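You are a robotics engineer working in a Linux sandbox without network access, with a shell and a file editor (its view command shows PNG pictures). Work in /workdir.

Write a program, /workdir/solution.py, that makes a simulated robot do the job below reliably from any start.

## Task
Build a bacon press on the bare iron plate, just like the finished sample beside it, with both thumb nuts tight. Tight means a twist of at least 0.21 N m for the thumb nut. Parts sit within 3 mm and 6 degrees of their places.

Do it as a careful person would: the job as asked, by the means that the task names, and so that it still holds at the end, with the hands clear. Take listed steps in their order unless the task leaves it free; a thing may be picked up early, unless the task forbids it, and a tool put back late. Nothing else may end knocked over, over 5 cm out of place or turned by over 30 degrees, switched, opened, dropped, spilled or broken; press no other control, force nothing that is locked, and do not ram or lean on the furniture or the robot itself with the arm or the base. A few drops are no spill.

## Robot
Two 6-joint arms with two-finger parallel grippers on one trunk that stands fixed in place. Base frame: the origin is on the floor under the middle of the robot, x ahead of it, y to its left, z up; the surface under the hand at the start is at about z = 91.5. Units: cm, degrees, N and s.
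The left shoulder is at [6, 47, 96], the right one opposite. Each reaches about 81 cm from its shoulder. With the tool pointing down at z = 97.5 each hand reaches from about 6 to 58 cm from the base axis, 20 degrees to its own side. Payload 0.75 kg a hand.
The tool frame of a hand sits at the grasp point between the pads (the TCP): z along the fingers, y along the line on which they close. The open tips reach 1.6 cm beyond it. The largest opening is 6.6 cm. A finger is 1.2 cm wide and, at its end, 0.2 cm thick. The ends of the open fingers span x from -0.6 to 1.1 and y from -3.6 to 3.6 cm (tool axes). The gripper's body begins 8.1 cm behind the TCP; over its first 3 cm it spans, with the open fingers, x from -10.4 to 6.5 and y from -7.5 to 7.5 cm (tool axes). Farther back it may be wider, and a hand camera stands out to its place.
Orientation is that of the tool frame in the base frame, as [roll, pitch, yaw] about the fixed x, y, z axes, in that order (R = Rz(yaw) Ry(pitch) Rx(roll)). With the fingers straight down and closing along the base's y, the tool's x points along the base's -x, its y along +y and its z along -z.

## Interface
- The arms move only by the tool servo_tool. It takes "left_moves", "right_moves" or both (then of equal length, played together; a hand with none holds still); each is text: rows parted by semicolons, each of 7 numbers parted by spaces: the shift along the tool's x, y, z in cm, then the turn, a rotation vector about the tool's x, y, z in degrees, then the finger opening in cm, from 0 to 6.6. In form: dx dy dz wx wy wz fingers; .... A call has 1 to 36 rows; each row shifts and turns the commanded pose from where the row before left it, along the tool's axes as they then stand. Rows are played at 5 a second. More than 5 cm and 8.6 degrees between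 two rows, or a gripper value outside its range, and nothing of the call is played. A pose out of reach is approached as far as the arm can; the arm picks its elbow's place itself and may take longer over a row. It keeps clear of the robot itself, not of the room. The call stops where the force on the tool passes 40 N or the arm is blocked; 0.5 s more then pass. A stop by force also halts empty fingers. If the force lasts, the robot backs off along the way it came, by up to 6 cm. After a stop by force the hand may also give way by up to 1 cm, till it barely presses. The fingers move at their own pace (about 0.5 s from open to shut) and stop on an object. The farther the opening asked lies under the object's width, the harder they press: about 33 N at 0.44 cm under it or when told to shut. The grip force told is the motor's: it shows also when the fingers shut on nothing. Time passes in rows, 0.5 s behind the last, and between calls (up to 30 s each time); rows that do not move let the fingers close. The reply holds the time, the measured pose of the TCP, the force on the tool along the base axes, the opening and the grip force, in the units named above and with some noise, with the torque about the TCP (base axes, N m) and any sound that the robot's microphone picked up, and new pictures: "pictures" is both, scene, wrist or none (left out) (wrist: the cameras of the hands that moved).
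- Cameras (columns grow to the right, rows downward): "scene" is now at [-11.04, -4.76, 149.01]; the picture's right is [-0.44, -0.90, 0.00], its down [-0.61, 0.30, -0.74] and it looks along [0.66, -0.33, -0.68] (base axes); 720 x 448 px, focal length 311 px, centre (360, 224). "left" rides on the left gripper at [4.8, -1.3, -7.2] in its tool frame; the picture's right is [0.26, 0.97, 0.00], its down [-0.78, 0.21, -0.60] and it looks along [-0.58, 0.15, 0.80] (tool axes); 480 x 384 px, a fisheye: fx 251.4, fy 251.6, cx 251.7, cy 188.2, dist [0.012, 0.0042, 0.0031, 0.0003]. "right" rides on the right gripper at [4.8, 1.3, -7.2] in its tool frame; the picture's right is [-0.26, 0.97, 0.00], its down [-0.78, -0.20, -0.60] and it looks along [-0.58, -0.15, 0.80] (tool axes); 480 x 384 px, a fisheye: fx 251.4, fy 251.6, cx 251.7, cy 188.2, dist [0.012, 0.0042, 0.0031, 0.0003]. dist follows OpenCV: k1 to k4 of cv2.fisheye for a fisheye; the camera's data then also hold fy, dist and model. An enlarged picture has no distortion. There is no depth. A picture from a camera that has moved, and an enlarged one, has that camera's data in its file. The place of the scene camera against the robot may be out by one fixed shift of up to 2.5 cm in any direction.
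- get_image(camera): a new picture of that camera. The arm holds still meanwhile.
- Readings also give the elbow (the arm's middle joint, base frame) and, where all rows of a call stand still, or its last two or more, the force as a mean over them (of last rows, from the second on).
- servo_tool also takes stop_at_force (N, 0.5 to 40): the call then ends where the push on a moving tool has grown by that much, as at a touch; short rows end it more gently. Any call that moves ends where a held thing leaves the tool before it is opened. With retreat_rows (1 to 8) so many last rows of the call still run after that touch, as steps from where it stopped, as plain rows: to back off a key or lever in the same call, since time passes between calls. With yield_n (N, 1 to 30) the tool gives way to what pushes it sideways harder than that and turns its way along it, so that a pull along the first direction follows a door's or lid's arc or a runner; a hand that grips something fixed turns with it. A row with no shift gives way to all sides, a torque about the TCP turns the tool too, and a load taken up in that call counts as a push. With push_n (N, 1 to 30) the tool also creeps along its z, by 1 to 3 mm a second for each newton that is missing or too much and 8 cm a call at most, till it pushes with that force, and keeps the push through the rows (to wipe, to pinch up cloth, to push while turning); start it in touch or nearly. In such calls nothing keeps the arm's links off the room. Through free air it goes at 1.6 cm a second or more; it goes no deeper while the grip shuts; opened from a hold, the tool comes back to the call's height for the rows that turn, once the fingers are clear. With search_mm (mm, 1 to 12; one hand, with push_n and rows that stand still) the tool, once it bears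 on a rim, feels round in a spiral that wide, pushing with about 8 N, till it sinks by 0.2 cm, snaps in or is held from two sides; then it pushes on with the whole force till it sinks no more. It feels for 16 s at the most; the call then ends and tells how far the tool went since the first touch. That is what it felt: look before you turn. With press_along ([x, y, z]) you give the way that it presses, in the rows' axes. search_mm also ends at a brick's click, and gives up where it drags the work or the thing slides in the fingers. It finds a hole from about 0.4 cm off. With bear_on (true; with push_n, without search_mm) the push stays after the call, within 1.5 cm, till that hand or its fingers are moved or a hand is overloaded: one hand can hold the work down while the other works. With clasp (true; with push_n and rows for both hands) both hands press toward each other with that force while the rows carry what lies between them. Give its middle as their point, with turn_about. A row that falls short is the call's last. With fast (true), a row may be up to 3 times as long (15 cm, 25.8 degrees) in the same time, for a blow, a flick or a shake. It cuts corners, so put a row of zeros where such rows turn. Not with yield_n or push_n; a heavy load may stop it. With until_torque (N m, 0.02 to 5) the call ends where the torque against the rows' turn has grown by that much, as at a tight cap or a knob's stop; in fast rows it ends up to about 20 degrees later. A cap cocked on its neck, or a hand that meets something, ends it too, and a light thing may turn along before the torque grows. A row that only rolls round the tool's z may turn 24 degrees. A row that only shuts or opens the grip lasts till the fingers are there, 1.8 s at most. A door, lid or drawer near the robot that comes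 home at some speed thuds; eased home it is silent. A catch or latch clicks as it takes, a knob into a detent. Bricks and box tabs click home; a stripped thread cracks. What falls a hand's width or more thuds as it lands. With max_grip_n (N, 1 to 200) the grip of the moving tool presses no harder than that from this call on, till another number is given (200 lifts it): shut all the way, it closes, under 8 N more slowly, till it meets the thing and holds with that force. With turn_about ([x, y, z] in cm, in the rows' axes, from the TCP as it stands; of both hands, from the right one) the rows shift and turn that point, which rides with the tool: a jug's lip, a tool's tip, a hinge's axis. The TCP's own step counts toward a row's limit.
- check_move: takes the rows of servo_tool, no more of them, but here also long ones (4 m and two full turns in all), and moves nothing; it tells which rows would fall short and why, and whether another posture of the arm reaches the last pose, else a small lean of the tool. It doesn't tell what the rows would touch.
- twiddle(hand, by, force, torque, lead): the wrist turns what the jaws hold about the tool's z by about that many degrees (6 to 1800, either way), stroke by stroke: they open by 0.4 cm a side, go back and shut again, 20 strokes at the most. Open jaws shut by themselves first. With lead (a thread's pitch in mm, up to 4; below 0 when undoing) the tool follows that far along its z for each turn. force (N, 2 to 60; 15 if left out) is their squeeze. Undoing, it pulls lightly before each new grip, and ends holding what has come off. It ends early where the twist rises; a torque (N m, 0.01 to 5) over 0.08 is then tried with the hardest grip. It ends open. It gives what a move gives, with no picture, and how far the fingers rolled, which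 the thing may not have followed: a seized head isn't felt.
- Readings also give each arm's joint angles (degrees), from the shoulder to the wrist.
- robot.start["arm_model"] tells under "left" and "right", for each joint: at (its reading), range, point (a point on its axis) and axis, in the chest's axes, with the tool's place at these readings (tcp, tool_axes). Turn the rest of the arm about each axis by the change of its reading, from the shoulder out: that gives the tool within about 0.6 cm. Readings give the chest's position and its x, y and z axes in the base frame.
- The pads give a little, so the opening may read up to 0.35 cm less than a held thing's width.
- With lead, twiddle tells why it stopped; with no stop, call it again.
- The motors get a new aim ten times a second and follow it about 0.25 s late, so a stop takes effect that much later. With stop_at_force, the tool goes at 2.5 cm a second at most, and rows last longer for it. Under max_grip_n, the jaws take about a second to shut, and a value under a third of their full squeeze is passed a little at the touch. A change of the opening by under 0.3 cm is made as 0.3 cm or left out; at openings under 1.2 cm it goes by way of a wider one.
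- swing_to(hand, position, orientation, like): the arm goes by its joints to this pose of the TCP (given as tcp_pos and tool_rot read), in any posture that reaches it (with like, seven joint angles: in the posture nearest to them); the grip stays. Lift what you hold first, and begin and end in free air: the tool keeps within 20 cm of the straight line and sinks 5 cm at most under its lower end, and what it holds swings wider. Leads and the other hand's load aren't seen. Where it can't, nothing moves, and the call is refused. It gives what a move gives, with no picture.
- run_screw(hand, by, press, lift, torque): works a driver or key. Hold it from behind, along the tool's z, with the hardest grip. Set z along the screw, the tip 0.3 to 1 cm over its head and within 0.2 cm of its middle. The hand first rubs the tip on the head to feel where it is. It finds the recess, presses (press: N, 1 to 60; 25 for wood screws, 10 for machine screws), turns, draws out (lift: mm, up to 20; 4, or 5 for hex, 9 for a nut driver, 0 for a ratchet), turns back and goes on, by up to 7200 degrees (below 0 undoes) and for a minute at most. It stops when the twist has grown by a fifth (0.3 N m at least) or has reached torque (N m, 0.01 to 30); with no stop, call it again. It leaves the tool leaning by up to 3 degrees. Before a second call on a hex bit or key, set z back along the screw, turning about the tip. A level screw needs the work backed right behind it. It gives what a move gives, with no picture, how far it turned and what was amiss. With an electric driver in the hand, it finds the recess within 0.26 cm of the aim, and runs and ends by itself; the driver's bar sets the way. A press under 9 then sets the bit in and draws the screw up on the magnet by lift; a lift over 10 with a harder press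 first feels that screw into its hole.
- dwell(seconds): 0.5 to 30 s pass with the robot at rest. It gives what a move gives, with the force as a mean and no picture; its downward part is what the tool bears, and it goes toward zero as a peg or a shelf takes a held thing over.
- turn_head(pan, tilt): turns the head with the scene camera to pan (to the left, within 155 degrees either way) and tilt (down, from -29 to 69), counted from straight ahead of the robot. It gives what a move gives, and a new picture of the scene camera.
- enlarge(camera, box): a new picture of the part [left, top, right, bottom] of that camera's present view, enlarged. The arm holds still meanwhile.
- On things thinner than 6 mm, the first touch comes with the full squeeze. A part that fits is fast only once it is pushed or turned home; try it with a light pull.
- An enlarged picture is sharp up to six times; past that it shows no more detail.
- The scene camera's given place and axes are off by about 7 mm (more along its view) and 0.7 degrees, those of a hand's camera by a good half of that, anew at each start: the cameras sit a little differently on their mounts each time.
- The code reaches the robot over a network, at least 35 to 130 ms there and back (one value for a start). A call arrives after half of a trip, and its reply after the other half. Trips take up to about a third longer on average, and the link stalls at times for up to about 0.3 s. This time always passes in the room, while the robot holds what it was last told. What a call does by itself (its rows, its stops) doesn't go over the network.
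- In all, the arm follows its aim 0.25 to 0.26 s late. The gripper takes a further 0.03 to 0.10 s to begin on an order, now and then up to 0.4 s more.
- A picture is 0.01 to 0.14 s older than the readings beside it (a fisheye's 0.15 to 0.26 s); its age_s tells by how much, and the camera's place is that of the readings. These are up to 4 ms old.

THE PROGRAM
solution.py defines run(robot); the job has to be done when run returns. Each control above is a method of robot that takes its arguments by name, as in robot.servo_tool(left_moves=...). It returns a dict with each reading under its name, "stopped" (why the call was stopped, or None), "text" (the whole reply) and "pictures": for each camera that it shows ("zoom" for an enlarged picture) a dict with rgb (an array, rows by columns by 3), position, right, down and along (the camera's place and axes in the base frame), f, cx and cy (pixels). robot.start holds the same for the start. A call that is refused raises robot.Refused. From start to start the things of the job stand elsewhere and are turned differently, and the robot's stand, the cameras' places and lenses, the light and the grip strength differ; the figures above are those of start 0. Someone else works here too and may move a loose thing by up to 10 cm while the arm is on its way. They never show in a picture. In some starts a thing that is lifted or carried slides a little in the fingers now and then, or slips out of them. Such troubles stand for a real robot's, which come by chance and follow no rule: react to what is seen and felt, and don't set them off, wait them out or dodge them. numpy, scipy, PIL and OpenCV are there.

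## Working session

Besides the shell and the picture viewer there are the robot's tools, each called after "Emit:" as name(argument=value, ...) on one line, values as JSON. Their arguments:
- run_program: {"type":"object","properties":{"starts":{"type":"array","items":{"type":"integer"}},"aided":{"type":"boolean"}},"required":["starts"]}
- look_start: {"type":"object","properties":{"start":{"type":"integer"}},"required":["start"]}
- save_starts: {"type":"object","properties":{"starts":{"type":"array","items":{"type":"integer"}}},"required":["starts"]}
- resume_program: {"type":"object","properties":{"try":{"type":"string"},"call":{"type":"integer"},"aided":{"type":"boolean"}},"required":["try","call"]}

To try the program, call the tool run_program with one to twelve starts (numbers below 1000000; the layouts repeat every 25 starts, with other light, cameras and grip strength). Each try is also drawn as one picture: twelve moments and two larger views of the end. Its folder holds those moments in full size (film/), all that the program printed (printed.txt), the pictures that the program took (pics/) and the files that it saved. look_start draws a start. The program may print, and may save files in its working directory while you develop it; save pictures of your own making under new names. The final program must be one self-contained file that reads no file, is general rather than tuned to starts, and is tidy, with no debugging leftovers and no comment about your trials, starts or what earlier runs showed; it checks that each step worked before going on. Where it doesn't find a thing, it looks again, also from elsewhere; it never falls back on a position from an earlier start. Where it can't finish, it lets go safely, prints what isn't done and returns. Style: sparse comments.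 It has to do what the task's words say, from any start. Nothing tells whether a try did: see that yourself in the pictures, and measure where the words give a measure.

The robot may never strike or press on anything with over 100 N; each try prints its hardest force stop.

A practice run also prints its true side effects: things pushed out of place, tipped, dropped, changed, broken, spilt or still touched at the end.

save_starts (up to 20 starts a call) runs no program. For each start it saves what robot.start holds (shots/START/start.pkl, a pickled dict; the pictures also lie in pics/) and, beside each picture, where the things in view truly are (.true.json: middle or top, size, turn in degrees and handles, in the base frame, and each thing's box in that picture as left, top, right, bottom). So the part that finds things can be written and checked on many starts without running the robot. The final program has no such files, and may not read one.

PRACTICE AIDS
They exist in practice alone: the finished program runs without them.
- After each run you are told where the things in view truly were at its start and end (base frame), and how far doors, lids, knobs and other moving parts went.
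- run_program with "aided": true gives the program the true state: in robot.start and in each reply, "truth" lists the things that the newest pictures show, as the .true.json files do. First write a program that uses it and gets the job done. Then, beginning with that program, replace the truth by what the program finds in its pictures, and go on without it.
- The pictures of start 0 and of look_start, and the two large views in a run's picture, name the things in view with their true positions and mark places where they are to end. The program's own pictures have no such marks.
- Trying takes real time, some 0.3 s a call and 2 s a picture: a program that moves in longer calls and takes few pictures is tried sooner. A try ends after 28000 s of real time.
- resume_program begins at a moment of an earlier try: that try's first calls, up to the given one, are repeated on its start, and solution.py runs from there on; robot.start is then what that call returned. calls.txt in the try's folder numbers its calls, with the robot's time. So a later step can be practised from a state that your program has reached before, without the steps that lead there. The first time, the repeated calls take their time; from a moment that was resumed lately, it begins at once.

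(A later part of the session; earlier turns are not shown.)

Emit:
run_program(starts=[75,76,86,90,96,97,79,81,89,95,99,83], aided=true)

```text
start 75: the program ran to its end; ended at 695 s after 487 calls; force stops 0; side effects: none; picture: runs/032_start75/film.png
truly, at the start (base frame, cm): bacon press plate middle [43.5, -14.9, 96.9], turned -96.0 degrees; press weight middle [44.0, 5.0, 92.1], turned -83.0 degrees; copper heat shield middle [34.7, 2.7, 92.0], turned -102.0 degrees; walnut grip middle [47.5, -32.4, 92.5], turned -88.0 degrees; steel spacer middle [40.0, -38.7, 93.2], turned 83.0 degrees; brass ferrule middle [51.5, -44.5, 92.3], turned -129.0 degrees; steel spacer middle [39.4, -27.7, 93.2], turned -180.0 degrees; brass ferrule middle [59.8, -34.3, 92.3], turned 13.0 degrees; thumb nut middle [33.8, -9.5, 92.2], turned -110.0 degrees; thumb nut middle [33.6, -24.9, 92.2], turned -91.0 degrees
truly, at the end (base frame, cm): bacon press plate middle [42.5, -24.9, 96.9], turned -96.0 degrees; press weight middle [42.5, -25.0, 93.3], turned -97.0 degrees; copper heat shield middle [34.7, 2.7, 92.0], turned -102.0 degrees; walnut grip middle [47.8, -53.2, 92.5], turned 1.0 degrees; steel spacer middle [53.7, -36.9, 93.2], turned -173.0 degrees; brass ferrule middle [51.5, -44.5, 92.3], turned -129.0 degrees; steel spacer middle [41.6, -45.4, 93.2], turned -71.0 degrees; brass ferrule middle [59.8, -34.3, 92.3], turned 13.0 degrees; thumb nut middle [33.8, -9.5, 92.2], turned -110.0 degrees; thumb nut middle [31.6, -33.9, 92.2], turned -80.0 degrees
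Setback: dropped.
Setback: dropped.
Setback: the fingers missed the weight.
Setback: the fingers missed the weight.
Setback: the fingers missed the weight.
Setback: the fingers missed the weight.
Giving up: experiment over
Not done: mounting a spacer, mounting a spacer, mounting a shield, mounting a ferrule, mou

start 76: the program ran to its end; ended at 360 s after 256 calls; force stops 0; side effects: none; picture: runs/032_start76/film.png
truly, at the start (base frame, cm): bacon press plate middle [45.6, -12.0, 96.9], turned -94.0 degrees; press weight middle [44.0, 8.4, 92.1], turned -96.0 degrees; copper heat shield middle [34.2, 10.4, 92.0], turned -78.0 degrees; walnut grip middle [44.7, -29.8, 92.5], turned -112.0 degrees; steel spacer middle [45.9, -41.1, 93.2], turned 27.0 degrees; brass ferrule middle [38.7, -45.6, 92.3], turned 34.0 degrees; steel spacer middle [33.3, -22.2, 93.2], turned -97.0 degrees; brass ferrule middle [59.3, -20.7, 92.3], turned -179.0 degrees; thumb nut middle [34.1, -1.1, 92.2], turned 125.0 degrees; thumb nut middle [34.5, -11.1, 92.2], turned -50.0 degrees
truly, at the end (base frame, cm): bacon press plate middle [42.0, -24.8, 96.9], turned -87.0 degrees; press weight middle [42.1, -24.9, 93.3], turned 93.0 degrees; copper heat shield middle [34.2, 10.4, 92.0], turned -78.0 degrees; walnut grip middle [52.9, -43.6, 92.5], turned 68.0 degrees; steel spacer middle [45.9, -41.1, 93.2], turned 27.0 degrees; brass ferrule middle [38.7, -45.6, 92.3], turned 34.0 degrees; brass ferrule middle [59.3, -20.7, 92.3], turned -179.0 degrees; thumb nut middle [34.1, -1.1, 92.2], turned 125.0 degrees; thumb nut middle [34.5, -11.1, 92.2], turned -50.0 degrees
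Setback: dropped.
Setback: dropped.
Giving up: experiment over
Not done: mounting a spacer, mounting a spacer, mounting a shield, mounting a ferrule, mou

start 86: the program ran to its end; ended at 226 s after 151 calls; force stops 0; side effects: none; picture: runs/032_start86/film.png
truly, at the start (base frame, cm): bacon press plate middle [41.6, -10.9, 96.9], turned -91.0 degrees; press weight middle [43.7, 10.1, 92.1], turned -88.0 degrees; copper heat shield middle [35.4, 11.0, 92.0], turned -99.0 degrees; walnut grip middle [51.3, -32.8, 92.5], turned -102.0 degrees; steel spacer middle [59.2, -12.5, 93.2], turned 151.0 degrees; brass ferrule middle [57.6, -34.7, 92.3], turned -103.0 degrees; steel spacer middle [56.5, -43.5, 93.2], turned -123.0 degrees; brass ferrule middle [39.2, -42.7, 92.3], turned -169.0 degrees; thumb nut middle [32.3, -10.6, 92.2], turned -55.0 degrees; thumb nut middle [39.5, -24.5, 92.2], turned -68.0 degrees; finished sample press middle [56.5, 7.5, 97.1], turned -90.0 degrees
truly, at the end (base frame, cm): bacon press plate middle [40.3, -20.7, 96.9], turned -91.0 degrees; press weight middle [36.3, -20.7, 93.3], turned 89.0 degrees; copper heat shield middle [35.4, 11.0, 92.0], turned -99.0 degrees; walnut grip middle [51.3, -32.8, 92.5], turned -102.0 degrees; steel spacer middle [59.2, -12.5, 93.2], turned 151.0 degrees; brass ferrule middle [57.6, -34.7, 92.3], turned -103.0 degrees; steel spacer middle [56.5, -43.5, 93.2], turned -123.0 degrees; brass ferrule middle [39.2, -42.7, 92.3], turned -169.0 degrees; thumb nut middle [32.3, -10.6, 92.2], turned -55.0 degrees; thumb nut middle [46.3, -45.6, 92.2], turned 35.0 degrees
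Setback: dropped.
Setback: dropped.
Giving up: experiment over
Not done: mounting a spacer, mounting a spacer, mounting a shield, mounting a ferrule, mou

start 90: the program ran to its end; ended at 696 s after 507 calls; force stops 0; side effects: none; picture: runs/032_start90/film.png
truly, at the start (base frame, cm): bacon press plate middle [46.4, -12.1, 96.9], turned -90.0 degrees; press weight middle [44.9, 7.7, 92.1], turned -92.0 degrees; copper heat shield middle [35.5, 9.2, 92.0], turned 105.0 degrees; walnut grip middle [59.3, -23.0, 92.5], turned -74.0 degrees; steel spacer middle [42.4, -37.7, 93.2], turned -109.0 degrees; brass ferrule middle [55.4, -7.5, 92.3], turned 61.0 degrees; steel spacer middle [48.9, -41.4, 93.2], turned -26.0 degrees; brass ferrule middle [34.4, -25.0, 92.3], turned -135.0 degrees; thumb nut middle [35.0, -2.3, 92.2], turned -139.0 degrees; thumb nut middle [36.7, -10.7, 92.2], turned -43.0 degrees
truly, at the end (base frame, cm): bacon press plate middle [44.9, -27.6, 96.9], turned -83.0 degrees; press weight middle [45.0, -27.7, 93.3], turned 97.0 degrees; copper heat shield middle [35.5, 9.2, 92.0], turned 105.0 degrees; walnut grip middle [53.7, -47.3, 92.5], turned -157.0 degrees; steel spacer middle [39.9, -63.7, 93.2], turned -150.0 degrees; brass ferrule middle [55.4, -7.5, 92.3], turned 61.0 degrees; steel spacer middle [41.8, -51.7, 93.2], turned -42.0 degrees; brass ferrule middle [41.8, -43.8, 92.3], turned 75.0 degrees; thumb nut middle [35.0, -2.3, 92.2], turned -139.0 degrees; thumb nut middle [36.7, -10.7, 92.2], turned -43.0 degrees
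Setback: r (stopped in row 4 : the held thing left the tool; the commanded pose is now the
Setback: dropped.
Setback: dropped.
Giving up: experiment over
Not done: mounting a spacer, mounting a spacer, mounting a shield, mounting a ferrule, mou

start 96: the program ran to its end; ended at 522 s after 383 calls; force stops 0; side effects: none; picture: runs/032_start96/film.png
truly, at the start (base frame, cm): bacon press plate middle [46.9, -16.9, 96.9], turned -81.0 degrees; press weight middle [46.0, 5.5, 92.1], turned -98.0 degrees; copper heat shield middle [35.8, 4.8, 92.0], turned -98.0 degrees; walnut grip middle [50.3, -35.6, 92.5], turned -118.0 degrees; steel spacer middle [36.4, -19.3, 93.2], turned 161.0 degrees; brass ferrule middle [39.5, -35.4, 92.3], turned -44.0 degrees; steel spacer middle [58.4, -22.7, 93.2], turned -47.0 degrees; brass ferrule middle [37.9, -30.7, 92.3], turned -95.0 degrees; thumb nut middle [35.0, -12.3, 92.2], turned -169.0 degrees; thumb nut middle [35.6, -25.4, 92.2], turned -145.0 degrees
truly, at the end (base frame, cm): bacon press plate middle [48.5, -32.8, 96.9], turned -79.0 degrees; press weight middle [45.3, -32.0, 93.3], turned 100.0 degrees; copper heat shield middle [51.2, -63.0, 92.0], turned -157.0 degrees; walnut grip middle [42.8, -53.2, 92.5], turned 158.0 degrees; steel spacer middle [36.4, -19.3, 93.2], turned 161.0 degrees; brass ferrule middle [39.1, -59.1, 92.3], turned -25.0 degrees; steel spacer middle [52.9, -48.8, 93.2], turned -74.0 degrees; brass ferrule middle [36.3, -29.8, 92.3], turned -149.0 degrees; thumb nut middle [35.0, -12.3, 92.2], turned -169.0 degrees; thumb nut middle [35.6, -25.4, 92.2], turned -145.0 degrees
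Setback: r (stopped in row 9 : the held thing left the tool; the commanded pose is now the
Setback: r (stopped in row 5 : the held thing left the tool; the commanded pose is now the
Setback: dropped.
Setback: r (stopped in row 5 : the held thing left the tool; the commanded pose is now the
Setback: dropped.
Setback: r (stopped in row 4 : the held thing left the tool; the commanded pose is now the
Giving up: too much has gone wrong
Not done: mounting a weight, mounting a spacer, mounting a spacer, mounting a shield, moun

start 97: the program ran to its end; ended at 412 s after 302 calls; force stops 0; side effects: none; picture: runs/032_start97/film.png
truly, at the start (base frame, cm): bacon press plate middle [44.4, -6.2, 96.9], turned -82.0 degrees; press weight middle [56.3, -15.9, 92.1], turned 77.0 degrees; copper heat shield middle [38.6, 12.6, 92.0], turned 151.0 degrees; walnut grip middle [48.6, -26.0, 92.5], turned -87.0 degrees; steel spacer middle [55.7, -27.0, 93.2], turned -47.0 degrees; brass ferrule middle [40.7, -21.9, 92.3], turned 86.0 degrees; steel spacer middle [43.2, -29.5, 93.2], turned -144.0 degrees; brass ferrule middle [44.7, -41.9, 92.3], turned -19.0 degrees; thumb nut middle [34.7, 1.0, 92.2], turned -63.0 degrees; thumb nut middle [34.5, -21.9, 92.2], turned -160.0 degrees
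truly, at the end (base frame, cm): bacon press plate middle [37.9, -21.2, 96.9], turned -84.0 degrees; press weight middle [37.9, -21.1, 93.3], turned -85.0 degrees; copper heat shield middle [38.6, 12.6, 92.0], turned 151.0 degrees; walnut grip middle [53.7, -52.3, 92.5], turned -158.0 degrees; steel spacer middle [55.7, -27.0, 93.2], turned -47.0 degrees; brass ferrule middle [41.7, -48.2, 92.3], turned 77.0 degrees; steel spacer middle [49.7, -46.3, 93.2], turned -168.0 degrees; brass ferrule middle [44.7, -41.9, 92.3], turned -19.0 degrees; thumb nut middle [34.7, 1.0, 92.2], turned -63.0 degrees; thumb nut middle [51.7, -38.4, 92.2], turned 169.0 degrees
Setback: dropped.
Setback: dropped.
Giving up: experiment over
Not done: mounting a spacer, mounting a spacer, mounting a shield, mounting a ferrule, mou

start 79: the program ran to its end; ended at 404 s after 273 calls; force stops 0; side effects: none; picture: runs/032_start79/film.png
truly, at the start (base frame, cm): bacon press plate middle [45.4, -8.0, 96.9], turned -89.0 degrees; press weight middle [42.0, 13.3, 92.1], turned -94.0 degrees; copper heat shield middle [34.2, 11.0, 92.0], turned -83.0 degrees; walnut grip middle [48.1, -29.7, 92.5], turned -86.0 degrees; steel spacer middle [58.7, -13.2, 93.2], turned 5.0 degrees; brass ferrule middle [34.5, -13.7, 92.3], turned 39.0 degrees; steel spacer middle [39.5, -38.9, 93.2], turned 27.0 degrees; brass ferrule middle [41.9, -33.0, 92.3], turned -61.0 degrees; thumb nut middle [31.4, -4.7, 92.2], turned 120.0 degrees; thumb nut middle [36.1, -22.0, 92.2], turned -81.0 degrees
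truly, at the end (base frame, cm): bacon press plate middle [42.7, -25.9, 96.9], turned -84.0 degrees; press weight middle [42.7, -25.8, 93.3], turned -85.0 degrees; copper heat shield middle [34.2, 11.0, 92.0], turned -83.0 degrees; walnut grip middle [41.6, -47.6, 92.5], turned 158.0 degrees; steel spacer middle [58.7, -13.2, 93.2], turned 5.0 degrees; brass ferrule middle [34.5, -13.7, 92.3], turned 39.0 degrees; steel spacer middle [39.5, -38.9, 93.2], turned 27.0 degrees; brass ferrule middle [45.6, -41.9, 92.3], turned -74.0 degrees; thumb nut middle [31.4, -4.7, 92.2], turned 120.0 degrees; thumb nut middle [53.6, -41.8, 92.2], turned -115.0 degrees
Setback: dropped.
Setback: dropped.
Giving up: experiment over
Not done: mounting a spacer, mounting a spacer, mounting a shield, mounting a ferrule, mou

start 81: the program ran to its end; ended at 396 s after 259 calls; force stops 0; side effects: none; picture: runs/032_start81/film.png
truly, at the start (base frame, cm): bacon press plate middle [45.1, -8.3, 96.9], turned -89.0 degrees; press weight middle [46.0, 10.8, 92.1], turned 90.0 degrees; copper heat shield middle [37.5, 13.7, 92.0], turned -114.0 degrees; walnut grip middle [48.9, -28.4, 92.5], turned -76.0 degrees; steel spacer middle [37.2, -31.1, 93.2], turned -109.0 degrees; brass ferrule middle [36.0, -25.7, 92.3], turned 144.0 degrees; steel spacer middle [58.9, -11.5, 93.2], turned 175.0 degrees; brass ferrule middle [55.8, -24.2, 92.3], turned -39.0 degrees; thumb nut middle [34.1, -5.9, 92.2], turned -125.0 degrees; thumb nut middle [35.9, -20.8, 92.2], turned 137.0 degrees
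truly, at the end (base frame, cm): bacon press plate middle [45.3, -27.8, 96.9], turned -89.0 degrees; press weight middle [45.2, -27.9, 93.3], turned -89.0 degrees; copper heat shield middle [37.5, 13.7, 92.0], turned -114.0 degrees; walnut grip middle [49.5, -45.8, 92.5], turned -180.0 degrees; steel spacer middle [37.2, -31.1, 93.2], turned -109.0 degrees; brass ferrule middle [36.0, -25.7, 92.3], turned 144.0 degrees; steel spacer middle [58.9, -11.5, 93.2], turned 175.0 degrees; brass ferrule middle [55.8, -24.2, 92.3], turned -39.0 degrees; thumb nut middle [34.1, -5.9, 92.2], turned -125.0 degrees; thumb nut middle [35.9, -20.8, 92.2], turned 137.0 degrees
Setback: dropped.
Setback: dropped.
Giving up: experiment over
Not done: mounting a spacer, mounting a spacer, mounting a shield, mounting a ferrule, mou

start 89: the program ran to its end; ended at 997 s after 729 calls; force stops 0; side effects: none; picture: runs/032_start89/film.png
truly, at the start (base frame, cm): bacon press plate middle [45.1, -6.9, 96.9], turned -90.0 degrees; press weight middle [42.6, 12.9, 92.1], turned -84.0 degrees; copper heat shield middle [33.5, 16.0, 92.0], turned -86.0 degrees; walnut grip middle [49.3, -24.4, 92.5], turned -74.0 degrees; steel spacer middle [38.9, -18.9, 93.2], turned -168.0 degrees; brass ferrule middle [33.7, -27.8, 92.3], turned 61.0 degrees; steel spacer middle [32.7, 4.5, 93.2], turned -82.0 degrees; brass ferrule middle [59.9, -19.0, 92.3], turned -173.0 degrees; thumb nut middle [36.5, -6.4, 92.2], turned -102.0 degrees; thumb nut middle [33.5, -15.4, 92.2], turned -95.0 degrees
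truly, at the end (base frame, cm): bacon press plate middle [43.3, -24.3, 96.9], turned -88.0 degrees; press weight middle [46.3, -21.7, 93.3], turned -89.0 degrees; copper heat shield middle [33.5, 16.0, 92.0], turned -86.0 degrees; walnut grip middle [52.6, -43.7, 92.5], turned -157.0 degrees; steel spacer middle [40.7, -61.5, 93.2], turned -158.0 degrees; brass ferrule middle [33.7, -27.8, 92.3], turned 61.0 degrees; steel spacer middle [32.7, 4.5, 93.2], turned -82.0 degrees; brass ferrule middle [59.9, -19.0, 92.3], turned -173.0 degrees; thumb nut middle [36.5, -6.4, 92.2], turned -102.0 degrees; thumb nut middle [33.5, -15.4, 92.2], turned -95.0 degrees
Setback: dropped.
Setback: the fingers do not get down to the weight.
Setback: the fingers do not get down to the weight.
Setback: the fingers do not get down to the weight.
Setback: the fingers do not get down to the weight.
Setback: the fingers do not get down to the weight.
Giving up: too much has gone wrong
Not done: mounting a weight, mounting a spacer, mounting a spacer, mounting a shield, moun

start 95: the program ran to its end; ended at 308 s after 210 calls; force stops 0; side effects: none; picture: runs/032_start95/film.png
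truly, at the start (base frame, cm): bacon press plate middle [51.1, -11.8, 96.9], turned 95.0 degrees; press weight middle [44.1, 9.7, 92.1], turned 112.0 degrees; copper heat shield middle [34.2, 5.1, 92.0], turned -100.0 degrees; walnut grip middle [61.1, -23.1, 92.5], turned -98.0 degrees; steel spacer middle [36.4, -33.8, 93.2], turned 59.0 degrees; brass ferrule middle [49.1, -40.6, 92.3], turned -131.0 degrees; steel spacer middle [44.4, -44.2, 93.2], turned -129.0 degrees; brass ferrule middle [32.4, -11.0, 92.3], turned -87.0 degrees; thumb nut middle [35.9, -15.7, 92.2], turned -82.0 degrees; thumb nut middle [38.4, -5.1, 92.2], turned -8.0 degrees
truly, at the end (base frame, cm): bacon press plate middle [42.4, -26.9, 96.9], turned 86.0 degrees; press weight middle [42.4, -26.8, 93.3], turned 86.0 degrees; copper heat shield middle [34.2, 5.1, 92.0], turned -100.0 degrees; walnut grip middle [61.1, -23.1, 92.5], turned -98.0 degrees; steel spacer middle [42.0, -49.9, 93.2], turned 30.0 degrees; brass ferrule middle [49.1, -40.6, 92.3], turned -131.0 degrees; steel spacer middle [44.4, -44.2, 93.2], turned -129.0 degrees; brass ferrule middle [32.4, -11.0, 92.3], turned -87.0 degrees; thumb nut middle [35.9, -15.7, 92.2], turned -82.0 degrees; thumb nut middle [38.4, -5.1, 92.2], turned -8.0 degrees
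Setback: dropped.
Setback: dropped.
Giving up: experiment over
Not done: mounting a spacer, mounting a spacer, mounting a shield, mounting a ferrule, mou

start 99: the program ran to its end; ended at 416 s after 292 calls; force stops 0; side effects: none; picture: runs/032_start99/film.png
truly, at the start (base frame, cm): bacon press plate middle [46.5, -7.2, 96.9], turned -91.0 degrees; press weight middle [42.8, 12.4, 92.1], turned 92.0 degrees; copper heat shield middle [34.7, 11.4, 92.0], turned -100.0 degrees; walnut grip middle [58.1, -25.0, 92.5], turned -100.0 degrees; steel spacer middle [60.9, -11.4, 93.2], turned 135.0 degrees; brass ferrule middle [45.2, -38.8, 92.3], turned -178.0 degrees; steel spacer middle [37.8, -29.6, 93.2], turned -26.0 degrees; brass ferrule middle [52.5, -19.8, 92.3], turned -81.0 degrees; thumb nut middle [35.7, -5.0, 92.2], turned 76.0 degrees; thumb nut middle [40.1, -21.5, 92.2], turned -171.0 degrees
truly, at the end (base frame, cm): bacon press plate middle [40.9, -24.5, 96.9], turned -85.0 degrees; press weight middle [40.9, -24.4, 93.3], turned -85.0 degrees; copper heat shield middle [34.7, 11.4, 92.0], turned -100.0 degrees; walnut grip middle [58.1, -25.0, 92.5], turned -100.0 degrees; steel spacer middle [60.9, -11.4, 93.2], turned 135.0 degrees; brass ferrule middle [45.2, -38.8, 92.3], turned -178.0 degrees; steel spacer middle [52.1, -35.7, 93.2], turned -42.0 degrees; brass ferrule middle [52.5, -19.8, 92.3], turned -81.0 degrees; thumb nut middle [35.7, -5.0, 92.2], turned 76.0 degrees; thumb nut middle [42.2, -45.7, 92.2], turned -162.0 degrees
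Setback: dropped.
Setback: dropped.
Giving up: experiment over
Not done: mounting a spacer, mounting a spacer, mounting a shield, mounting a ferrule, mou

start 83: the program ran to its end; ended at 572 s after 411 calls; force stops 1, the hardest at 40 N; side effects: none; picture: runs/032_start83/film.png
truly, at the start (base frame, cm): bacon press plate middle [48.6, -10.6, 96.9], turned 88.0 degrees; press weight middle [47.8, 8.6, 92.1], turned -80.0 degrees; copper heat shield middle [40.0, 10.5, 92.0], turned -88.0 degrees; walnut grip middle [58.0, -28.0, 92.5], turned -92.0 degrees; steel spacer middle [48.2, -36.9, 93.2], turned -77.0 degrees; brass ferrule middle [45.8, -30.7, 92.3], turned -125.0 degrees; steel spacer middle [59.2, -13.4, 93.2], turned 85.0 degrees; brass ferrule middle [38.6, -17.5, 92.3], turned -98.0 degrees; thumb nut middle [38.6, -9.8, 92.2], turned -34.0 degrees; thumb nut middle [47.0, -23.3, 92.2], turned 95.0 degrees
truly, at the end (base frame, cm): bacon press plate middle [47.1, -34.2, 96.9], turned 90.0 degrees; press weight middle [47.1, -34.3, 93.3], turned -90.0 degrees; copper heat shield middle [40.0, 10.5, 92.0], turned -88.0 degrees; walnut grip middle [58.0, -28.0, 92.5], turned -92.0 degrees; steel spacer middle [53.4, -47.8, 93.2], turned -91.0 degrees; brass ferrule middle [45.5, -47.9, 92.3], turned -148.0 degrees; steel spacer middle [59.2, -13.4, 93.2], turned 85.0 degrees; brass ferrule middle [41.8, -53.6, 92.3], turned 133.0 degrees; thumb nut middle [38.6, -9.8, 92.2], turned -34.0 degrees; thumb nut middle [49.6, -53.7, 92.2], turned -169.0 degrees
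Setback: dropped.
Setback: r (stopped in row 3 : the force on the tool passed its limit at 40 N (the reading
Setback: dropped.
Giving up: experiment over
Not done: mounting a spacer, mounting a spacer, mounting a shield, mounting a ferrule, mou
```

```bash
cd /workdir; grep -h DROP runs/032_start*/dev.txt | cut -c1-160; echo; awk '/DROP/{n++} n>=2' runs/032_start86/dev.txt | cut -c1-230 | head -50
```

```text
 113 175.9  DROP weight [1.03 4.83 0.  ] 0 [([1.7, 5.4, 1.8], 0, 1)]
 154 238.1  DROP weight [-2.73 -4.52  0.  ] -57 [([1.8, 1.0, 1.8], 180, -64)]
  94 158.3  DROP weight [-0.42  5.37  0.  ] 0 [([-0.1, 6.9, 1.5], 21, 0)]
 140 225.0  DROP weight [0.75 1.65 0.  ] 0 [([2.6, 8.2, 1.3], 170, -13)]
 173 268.5  DROP weight [-1.23 -2.59  0.  ] 0 [([-0.7, -5.8, 1.4], 163, 0)]
 202 316.0  DROP weight [-2.1  -5.45  0.  ] 0 [([-1.4, -5.9, 1.3], 163, 0)]
 125 217.6  DROP weight [-0.19  3.42  0.  ] 0 [([0.4, 3.7, 1.8], 0, 0)]
 168 278.7  DROP weight [-0.35 -2.35  0.  ] 0 [([-0.2, -3.1, 3.8], 90, 4)]
 173 267.5  DROP weight [1.31 0.63 0.  ] 0 [([0.9, 7.5, 1.3], 164, 0)]
 226 332.8  DROP weight [-2.41  2.95  0.  ] 0 [([-3.0, 3.8, 3.8], 90, -9)]
 108 174.5  DROP weight [-2.58 -2.87  0.  ] 0 [([-2.0, -2.9, 1.8], 0, 0)]
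 137 210.5  DROP weight [-0.66  4.    0.  ] 0 [([0.3, 4.2, 1.8], 0, 0)]
 153 248.1  DROP weight [ 2.3  -2.52  0.  ] 0 [([2.9, -1.6, 1.8], 0, 0)]
 114 173.9  DROP weight [ 1.69 -0.89  0.  ] 30 [([2.2, 1.3, 1.8], 0, 55)]
 218 328.8  DROP weight [-0.63 -2.66  0.  ] 0 [([-0.1, -2.4, 1.8], 0, 0)]
 128 211.0  DROP weight [ 1.29 -1.83  0.  ] 0 [([1.3, -6.9, 1.3], 165, 0)]
 155 247.6  DROP weight [-2.95  2.77  0.  ] -10 [([-1.6, 6.3, 1.4], 15, -4)]
 122 188.5  DROP weight [-1.82  1.12  0.  ] 0 [([-0.8, 9.3, 0.6], 180, 1)]
 224 325.2  DROP weight [1.39 3.57 0.  ] 0 [([2.5, 4.5, 1.8], 180, 0)]
 153 224.8  DROP weight [ 0.98 -1.7   0.  ] 0 [([2.5, -8.6, 0.6], 180, -2)]
 206 298.4  DROP weight [2.1  3.74 0.  ] 0 [([1.7, 3.7, 1.8], 180, 0)]
 153 241.3  DROP weight [0.55 0.96 0.  ] 0 [([0.8, 8.6, 0.6], 180, 0)]
 194 297.6  DROP weight [ 2.08 -4.46  0.  ] 0 [([2.4, -5.4, 1.5], 159, 0)]

 137 210.5  DROP weight [-0.66  4.    0.  ] 0 [([0.3, 4.2, 1.8], 0, 0)]
 137 210.5 PRINT Setback: dropped.
 137 210.5 recover
 138 211.5  grip 1.6 w 1.61 0.0 moved [-0.   -0.01  0.02]
 139 215.7 go r 17 [ 29.96 -47.33 118.82] miss [-0.04 -0.33 -0.2 ] [-1.3  0.   0.4  0.6 -0.  -0.9] F [9. 1. 8.] w 1.61
 143 215.7 survey 0.8s real 625 plate[ 40.4 -21.1] sample[57.5  7.1] weight? spacer[ 59.9 -13.1] spacer[ 56.8 -44.4] shield[35.7 10.7] ferrule[ 58.  -35.5] ferrule[ 39.  -43.1] grip[ 51.6 -33.5] nut[ 46.2 -46.2] nut[ 32.3 -10.8]
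 143 215.7   offsets [ 0.1   0.12 -0.4  -2.35  1.17  0.12] [-1.04 -0.11 -0.05  2.1  -0.86 -1.27] scene [-0.56  2.16  1.72] plate true [ 40.3 -20.7  96.9] err [ 0.09 -0.41  0.05] yaw -0.6 tilt 0/0.0
 143 215.7 find_on_stud weight?
 144 220.8  go r 15 [ 31.45 -15.   108.52] miss [-0.28  0.17  0.02] [ 0.7 -0.1  0.1 -0.5  0.   0.3] F [ -9. -12.  -8.] w 6.54
 145 220.8   see plate OK 0.61 0.91 sd [0.58 0.54 0.6 ] d [-0.08 -0.04  0.11] [-0.2 -0.2 -0.5] true [ 40.3 -20.7  96.9] err [ 0.08 -0.45  0.05] yaw -1.0 tilt 0/0.0
 145 220.8   see grip OK 0.79 0.86 sd [0.35 0.43 0.24] d [-0.11 -0.01 -0.11] [ 0.1  0.  -0.1] true [ 51.3 -32.8  92.5] err [ 0.29 -0.72  0.  ] yaw -0.6 tilt 0/0.0
 145 220.8   see nut OK 0.69 1.00 sd [0.38 0.3  0.22] d [ 0.2  -0.03  0.07] [ 0.1 -0.  -0.1] true [ 32.3 -10.6  92.2] err [ 0.1  -0.23  0.05] tilt 0/0.0
 145 220.8   see spacer OK 0.66 1.00 sd [0.42 0.31 0.22] d [-0.08  0.05 -0.04] [-0.  0.  0.] true [ 59.2 -12.5  93.2] err [ 0.6  -0.58  0.  ] tilt 0/0.0
 145 220.8   see ferrule OK 0.69 1.00 sd [0.41 0.32 0.17] d [-0.04 -0.07 -0.04] [ 0.   0.  -0.1] true [ 57.6 -34.7  92.3] err [ 0.42 -0.87  0.  ] tilt 0/0.0
 145 220.8   see grip OK 0.79 0.86 sd [0.64 0.53 0.6 ] d [-0.21 -0.11 -0.1 ] [ 0.1  0.2 -0.6] true [ 51.3 -32.8  92.5] err [ 0.37 -0.73  0.  ] yaw -1.1 tilt 0/0.0
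 145 220.8   see plate OK 0.61 0.91 sd [0.35 0.42 0.3 ] d [ 0.03 -0.08  0.15] [-0.2 -0.3 -0.4] true [ 40.3 -20.7  96.9] err [ 0.13 -0.44  0.05] yaw -0.9 tilt 0/0.0
 145 220.8   see nut OK 0.69 1.00 sd [0.38 0.3  0.22] d [ 0.2  -0.03  0.07] [ 0.1 -0.  -0.1] true [ 32.3 -10.6  92.2] err [ 0.1  -0.23  0.05] tilt 0/0.0
 145 220.8   see spacer OK 0.66 1.00 sd [0.42 0.31 0.22] d [-0.07  0.05 -0.04] [-0.  0.  0.] true [ 59.2 -12.5  93.2] err [ 0.6  -0.58  0.  ] tilt 0/0.0
 145 220.8   see ferrule OK 0.69 1.00 sd [0.41 0.32 0.17] d [-0.04 -0.07 -0.04] [ 0.   0.  -0.1] true [ 57.6 -34.7  92.3] err [ 0.42 -0.87  0.  ] tilt 0/0.0
 145 220.8  look_around right -> True 0.9s
 146 220.8  see weight OK 0.52 0.94 sd [0.17 0.19 0.48] d [-0.07 -0.27  0.97] [ 3.4  0.4 -0.2] true [ 36.3 -20.7  93.3] err [ 4.4  -0.51  0.96] yaw -0.9 tilt 0/3.3
 147 225.7 go r 15 [ 29.95 -47.12 119.03] miss [-0.05 -0.12  0.01] [-0.7  0.2 -0.2  0.5  0.5 -0.4] F [8. 1. 6.] w 6.54
 151 225.7 survey 0.6s real 655 plate[ 40.4 -21.1] sample[57.5  7.1] spacer[ 59.9 -13.1] spacer[ 56.8 -44.4] shield[35.7 10.7] ferrule[ 58.1 -35.5] ferrule[ 39.1 -43.1] grip[ 51.6 -33.5] nut[ 46.2 -46.2] nut[ 32.3 -10.8]
 151 225.7   offsets [ 0.34  0.23 -0.35 -2.48  1.13  0.07] [-1.03 -0.1  -0.06  2.09 -0.86 -1.27] scene [-0.56  2.16  1.74] plate true [ 40.3 -20.7  96.9] err [ 0.11 -0.41  0.05] yaw -0.6 tilt 0/0.0
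 151 225.7 PRINT Giving up: experiment over
 151 225.7 PRINT Not done: mounting a spacer, mounting a spacer, mounting a shield, mounting a ferrule, mounting a ferrule, mounting a grip, mounting a nut, mounting a nut, tightening the nuts.
 151 225.7 end real 655
```

```bash
cd /workdir; for s in 96 89 75; do echo == $s; awk '/DROP/{n++} n>=1' runs/032_start$s/dev.txt | grep -E "DROP|PRINT|IDENT| take | drag | pull |put_down|plan_drag" | cut -c1-200 | head -42; done
```

```text
== 96
 122 188.5  DROP weight [-1.82  1.12  0.  ] 0 [([-0.8, 9.3, 0.6], 180, 1)]
 122 188.5 PRINT Setback: dropped.
 132 199.6  IDENT weight {'weight': '0.74/0.95', 'lying weight': '0.44/0.95'} true [ 41.  -37.3  92.1] err [ 1.32 -0.65  0.  ] yaw -1.4 tilt 180/0.0
 137 203.3 drag weight[ 42.3 -37.9]
 137 203.3  plan_drag weight[ 42.3 -37.9] -> None 0.2s
 137 203.3 take ferrule[ 38.1 -36.5] (3.75,right,0.32,0.26,0.00)
 146 216.1 put_down T[ 40.  -60.   91.5] (1.31,right,-0.37,0.26,0.00) False
 158 229.5 drag weight[ 42.3 -37.9]
 158 229.5  plan_drag weight[ 42.3 -37.9] -> None 0.2s
 158 229.5  pull -4.75 (1.80,right,0.16,0.00,0.00) [0.22 1.73 0.  ]
 172 248.9 take weight[ 42.2 -37.9] (6.26,right,1.72,0.00,-0.09)
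 183 268.2 PRINT Setback: the right arm stopped (stopped in row 5 (right hand): the held thing left the tool; the commanded pose is now the measured one).
 207 300.1  IDENT weight {'weight': '0.74/1.00', 'lying weight': '0.33/0.94'} true [ 41.9 -36.8  92.7] err [ 1.23 -0.9   0.22] yaw -0.6 tilt 167/14.3
 212 303.9 take weight[ 43.3 -37.7] (0.48,right,1.72,0.00,-0.00)
 224 325.2  DROP weight [1.39 3.57 0.  ] 0 [([2.5, 4.5, 1.8], 180, 0)]
 224 325.2 PRINT Setback: dropped.
 234 337.4  IDENT weight {'weight': '0.29/0.81', 'lying weight': '0.13/0.58'} true [ 45.3 -32.   93.3] err [15.28 27.45 -1.2 ] yaw 79.0 tilt 180/0.0
 237 343.6  IDENT weight {'weight': '0.32/0.85', 'lying weight': '0.21/0.54'} true [ 45.3 -32.   93.3] err [15.09 26.92 -1.2 ] yaw 76.3 tilt 180/0.0
 240 351.2  IDENT weight {'weight': '0.42/0.58', 'lying weight': '0.25/0.29'} true [ 45.3 -32.   93.3] err [15.09 27.94 -1.2 ] yaw 79.7 tilt 180/0.0
 245 359.3 drag weight[60.4 -4.1]
 245 359.3  plan_drag weight[60.4 -4.1] -> None 1.4s
 245 359.3 take shield[37.3  4.4] (1.43,right,1.41,0.26,-0.00)
 252 377.0 PRINT Setback: the right arm stopped (stopped in row 4 (right hand): the held thing left the tool; the commanded pose is now the measured one).
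 262 393.6  IDENT shield {'shield': '0.68/1.00', 'lying shield': '0.34/1.00'} true [36.   4.5 92. ] err [ 1.59 -0.53  0.  ] yaw 0.1 tilt 0/0.0
 267 398.4 drag weight[60.4 -4. ]
 267 398.4  plan_drag weight[60.4 -4. ] -> None 1.4s
 267 398.4 take shield[37.4  4.1] (1.43,right,1.42,0.26,-0.00)
 277 414.6 put_down T[ 52.  -64.   91.5] (1.53,right,0.39,0.26,-0.00) False
 290 437.4 drag weight[63.2 -5.3]
 290 437.4  plan_drag weight[63.2 -5.3] -> None 0.7s
 290 437.4 take spacer[ 60.2 -23.7] (1.31,right,0.41,0.26,0.00)
 299 451.4 put_down T[ 54.  -50.   91.5] (1.31,right,-0.06,0.26,0.00) False
 311 465.8 drag weight[63.2 -5.4]
 311 465.8  plan_drag weight[63.2 -5.4] -> None 1.3s
 311 465.8 PRINT Setback: no weight can be reached.
 315 465.8 drag weight[63.2 -5.3]
 315 465.8  plan_drag weight[63.2 -5.3] -> None 1.5s
 315 465.8 PRINT Setback: no weight can be reached.
 319 465.8 drag weight[63.2 -5.3]
 319 465.8  plan_drag weight[63.2 -5.3] -> None 1.5s
 319 465.8 PRINT Setback: no weight can be reached.
 323 465.8 drag weight[63.1 -5.3]
== 89
 153 248.1  DROP weight [ 2.3  -2.52  0.  ] 0 [([2.9, -1.6, 1.8], 0, 0)]
 153 248.1 PRINT Setback: dropped.
 163 259.3  IDENT weight {'weight': '0.80/0.72', 'lying weight': '0.58/0.71'} true [ 46.3 -21.6  93.3] err [ 1.2  -0.2   0.11] yaw -1.2 tilt 0/1.7
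 168 264.0 take weight[ 47.5 -21.8] (2.36,right,1.59,0.00,-0.00)
 177 278.4 PRINT Setback: the fingers do not get down to the weight.
 186 289.4  IDENT weight {'weight': '0.79/0.87', 'lying weight': '0.55/0.83'} true [ 46.3 -21.6  93.3] err [ 1.35 -0.14 -0.04] yaw 0.1 tilt 0/2.1
 191 294.1 take weight[ 47.7 -21.7] (2.60,right,1.61,0.00,-0.00)
 200 308.0 PRINT Setback: the fingers do not get down to the weight.
 209 319.0  IDENT weight {'weight': '0.77/0.88', 'lying weight': '0.45/0.77'} true [ 46.3 -21.6  93.3] err [ 1.42 -0.07 -0.12] yaw 0.6 tilt 0/2.8
 214 323.3 take weight[ 47.7 -21.7] (2.73,right,1.62,0.00,-0.00)
 223 337.9 PRINT Setback: the fingers do not get down to the weight.
 232 349.0  IDENT weight {'weight': '0.77/0.87', 'lying weight': '0.53/0.83'} true [ 46.3 -21.6  93.3] err [ 1.46 -0.05 -0.17] yaw 0.5 tilt 0/2.8
 237 353.5  take spacer[ 41.6 -43.9] (0.00,right,0.09,0.00,0.00)
 246 366.4  put_down T[ 42.  -62.   91.5] (0.00,right,-0.39,0.00,0.00) False
 258 379.3 take weight[ 47.8 -21.7] (6.18,right,1.61,0.00,-0.09)
 267 394.9 PRINT Setback: the fingers do not get down to the weight.
 276 405.8  IDENT weight {'weight': '0.76/0.87', 'lying weight': '0.54/0.84'} true [ 46.3 -21.6  93.3] err [ 1.45 -0.12 -0.08] yaw 0.3 tilt 0/2.4
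 281 410.1 take weight[ 47.8 -21.7] (2.65,right,1.61,0.00,-0.00)
 290 424.3 PRINT Setback: the fingers do not get down to the weight.
 299 435.5  IDENT weight {'weight': '0.78/0.88', 'lying weight': '0.56/0.84'} true [ 46.3 -21.6  93.3] err [ 1.41 -0.12 -0.08] yaw 0.2 tilt 0/2.1
 304 439.8 take weight[ 47.7 -21.7] (2.64,right,1.61,0.00,-0.00)
 313 454.0 PRINT Setback: the fingers do not get down to the weight.
 322 465.1  IDENT weight {'weight': '0.78/0.88', 'lying weight': '0.47/0.80'} true [ 46.3 -21.6  93.3] err [ 1.36 -0.19 -0.07] yaw 0.1 tilt 0/2.0
 327 469.5 take weight[ 47.7 -21.8] (2.59,right,1.61,0.00,-0.00)
 336 483.5 PRINT Setback: the fingers do not get down to the weight.
 345 494.5  IDENT weight {'weight': '0.77/0.89', 'lying weight': '0.44/0.77'} true [ 46.3 -21.6  93.3] err [ 1.42 -0.1  -0.06] yaw 0.1 tilt 0/2.0
 350 498.8 take weight[ 47.7 -21.7] (2.61,right,1.61,0.00,-0.00)
 359 512.8 PRINT Setback: the fingers do not get down to the weight.
 368 523.8  IDENT weight {'weight': '0.79/0.88', 'lying weight': '0.45/0.78'} true [ 46.3 -21.6  93.3] err [ 1.44 -0.09 -0.06] yaw 0.3 tilt 0/2.2
 373 528.1 take weight[ 47.8 -21.7] (2.58,right,1.61,0.00,-0.00)
 382 542.7 PRINT Setback: the fingers do not get down to the weight.
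 391 553.9  IDENT weight {'weight': '0.78/0.89', 'lying weight': '0.54/0.85'} true [ 46.3 -21.6  93.3] err [ 1.41 -0.09 -0.03] yaw -0.0 tilt 0/1.9
 396 558.0 take weight[ 47.7 -21.7] (2.55,right,1.61,0.00,-0.00)
 405 572.6 PRINT Setback: the fingers do not get down to the weight.
 414 583.8  IDENT weight {'weight': '0.77/0.88', 'lying weight': '0.55/0.83'} true [ 46.3 -21.6  93.3] err [ 1.43 -0.05 -0.08] yaw 0.3 tilt 0/2.2
 419 588.1 take weight[ 47.8 -21.6] (2.65,right,1.61,0.00,-0.00)
 428 602.5 PRINT Setback: the fingers do not get down to the weight.
 437 613.6  IDENT weight {'weight': '0.78/0.90', 'lying weight': '0.45/0.78'} true [ 46.3 -21.6  93.3] err [ 1.43 -0.08 -0.07] yaw 0.1 tilt 0/2.0
 442 617.9 take weight[ 47.8 -21.7] (2.62,right,1.61,0.00,-0.00)
 451 632.5 PRINT Setback: the fingers do not get down to the weight.
 460 643.4  IDENT weight {'weight': '0.78/0.90', 'lying weight': '0.45/0.78'} true [ 46.3 -21.6  93.3] err [ 1.41 -0.08 -0.05] yaw 0.1 tilt 0/1.7
 465 647.6 take weight[ 47.7 -21.7] (2.56,right,1.61,0.00,-0.00)
== 75
 113 175.9  DROP weight [1.03 4.83 0.  ] 0 [([1.7, 5.4, 1.8], 0, 1)]
 113 175.9 PRINT Setback: dropped.
 136 206.3  IDENT weight {'weight': '0.74/0.96', 'lying weight': '0.57/0.52'} true [ 38.5 -23.1  93.3] err [ 0.64 -0.66  0.37] yaw -1.5 tilt 0/2.7
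 141 210.7 take weight[ 39.1 -23.8] (2.50,right,-1.67,0.00,0.00)
 154 238.1  DROP weight [-2.73 -4.52  0.  ] -57 [([1.8, 1.0, 1.8], 180, -64)]
 154 238.1 PRINT Setback: dropped.
 178 269.4  IDENT weight {'weight': '0.73/1.00', 'lying weight': '0.45/1.00'} true [ 42.8 -23.4  93.3] err [ 0.59 -0.72  0.28] yaw -1.1 tilt 180/0.4
 183 274.0 take weight[ 43.4 -24.1] (2.36,right,0.33,0.00,0.00)
 193 293.2 PRINT Setback: the fingers missed the weight.
 203 304.5  IDENT weight {'weight': '0.74/1.00', 'lying weight': '0.47/1.00'} true [ 42.7 -23.3  93.3] err [ 0.67 -0.72  0.21] yaw -1.1 tilt 180/0.3
 208 309.1 take weight[ 43.4 -24. ] (2.23,right,0.31,0.00,0.00)
 218 328.1 PRINT Setback: the fingers missed the weight.
 228 339.3  IDENT weight {'weight': '0.72/1.00', 'lying weight': '0.46/1.00'} true [ 42.7 -23.3  93.3] err [ 0.63 -0.74  0.28] yaw -0.4 tilt 180/1.0
 233 343.9 take weight[ 43.3 -24. ] (2.35,right,0.31,0.00,0.00)
 243 363.1 PRINT Setback: the fingers missed the weight.
 253 374.2  IDENT weight {'weight': '0.72/1.00', 'lying weight': '0.45/1.00'} true [ 42.7 -23.3  93.3] err [ 0.57 -0.77  0.27] yaw -1.3 tilt 180/0.8
 258 378.7 take weight[ 43.3 -24.1] (2.38,right,0.29,0.00,0.00)
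 268 398.0 PRINT Setback: the fingers missed the weight.
 278 409.3  IDENT weight {'weight': '0.70/1.00', 'lying weight': '0.45/1.00'} true [ 42.7 -23.4  93.3] err [ 0.6 -0.7  0.2] yaw -0.7 tilt 180/0.7
 283 413.8 take weight[ 43.3 -24.1] (2.36,right,0.28,0.00,0.00)
 293 432.8 PRINT Setback: the fingers missed the weight.
 303 444.1  IDENT weight {'weight': '0.71/1.00', 'lying weight': '0.46/1.00'} true [ 42.7 -23.4  93.3] err [ 0.6  -0.71  0.23] yaw -1.0 tilt 180/1.1
 308 448.6 take weight[ 43.3 -24.1] (2.47,right,0.28,0.00,0.00)
 318 467.7 PRINT Setback: the fingers missed the weight.
 328 478.8  IDENT weight {'weight': '0.71/1.00', 'lying weight': '0.45/1.00'} true [ 42.7 -23.4  93.3] err [ 0.54 -0.73  0.2 ] yaw -0.5 tilt 180/0.9
 333 483.4 take weight[ 43.2 -24.1] (2.45,right,0.27,0.00,0.00)
 343 502.6 PRINT Setback: the fingers missed the weight.
 353 513.7  IDENT weight {'weight': '0.71/1.00', 'lying weight': '0.46/1.00'} true [ 42.7 -23.3  93.3] err [ 0.72 -0.68  0.09] yaw -1.4 tilt 180/1.7
 358 518.2 drag weight[ 43.4 -24. ]
 358 518.2  plan_drag weight[ 43.4 -24. ] -> None 2.0s
 358 518.2  take spacer[ 40.5 -39.3] (0.55,right,-1.61,0.00,0.00)
 366 533.8  put_down T[ 54.  -38.   91.5] (0.00,right,0.19,0.00,0.00) False
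 378 548.3 drag weight[ 43.4 -24. ]
 378 548.3  plan_drag weight[ 43.4 -24. ] -> None 2.0s
 378 548.3 take nut[ 34.2 -25.3] (2.49,right,3.01,0.00,-0.00)
 381 559.8 PRINT Setback: the nut is not where it was.
 390 574.0  IDENT nut {'nut': '0.69/1.00', 'lying nut': '0.45/1.00', 'upturned nut': '0.43/1.00'} true [ 31.6 -33.9  92.2] err [ 0.59 -0.51  0.05] tilt 0/0.0
 395 578.5 drag weight[ 43.4 -24.1]
 395 578.5  plan_drag weight[ 43.4 -24.1] -> (5.22,(2.12,right,0.26,0.26,0.00),-5.50,[-4. -2.  0.]) 1.6s
 412 602.3  IDENT weight {'weight': '0.72/1.00', 'lying weight': '0.46/1.00'} true [ 38.8 -25.3  93.3] err [ 0.71 -0.69  0.12] yaw -1.1 tilt 180/3.2
 417 606.6 take weight[ 39.5 -26. ] (3.16,right,3.40,-0.26,-0.00)
 487 694.4 PRINT Giving up: experiment over
```

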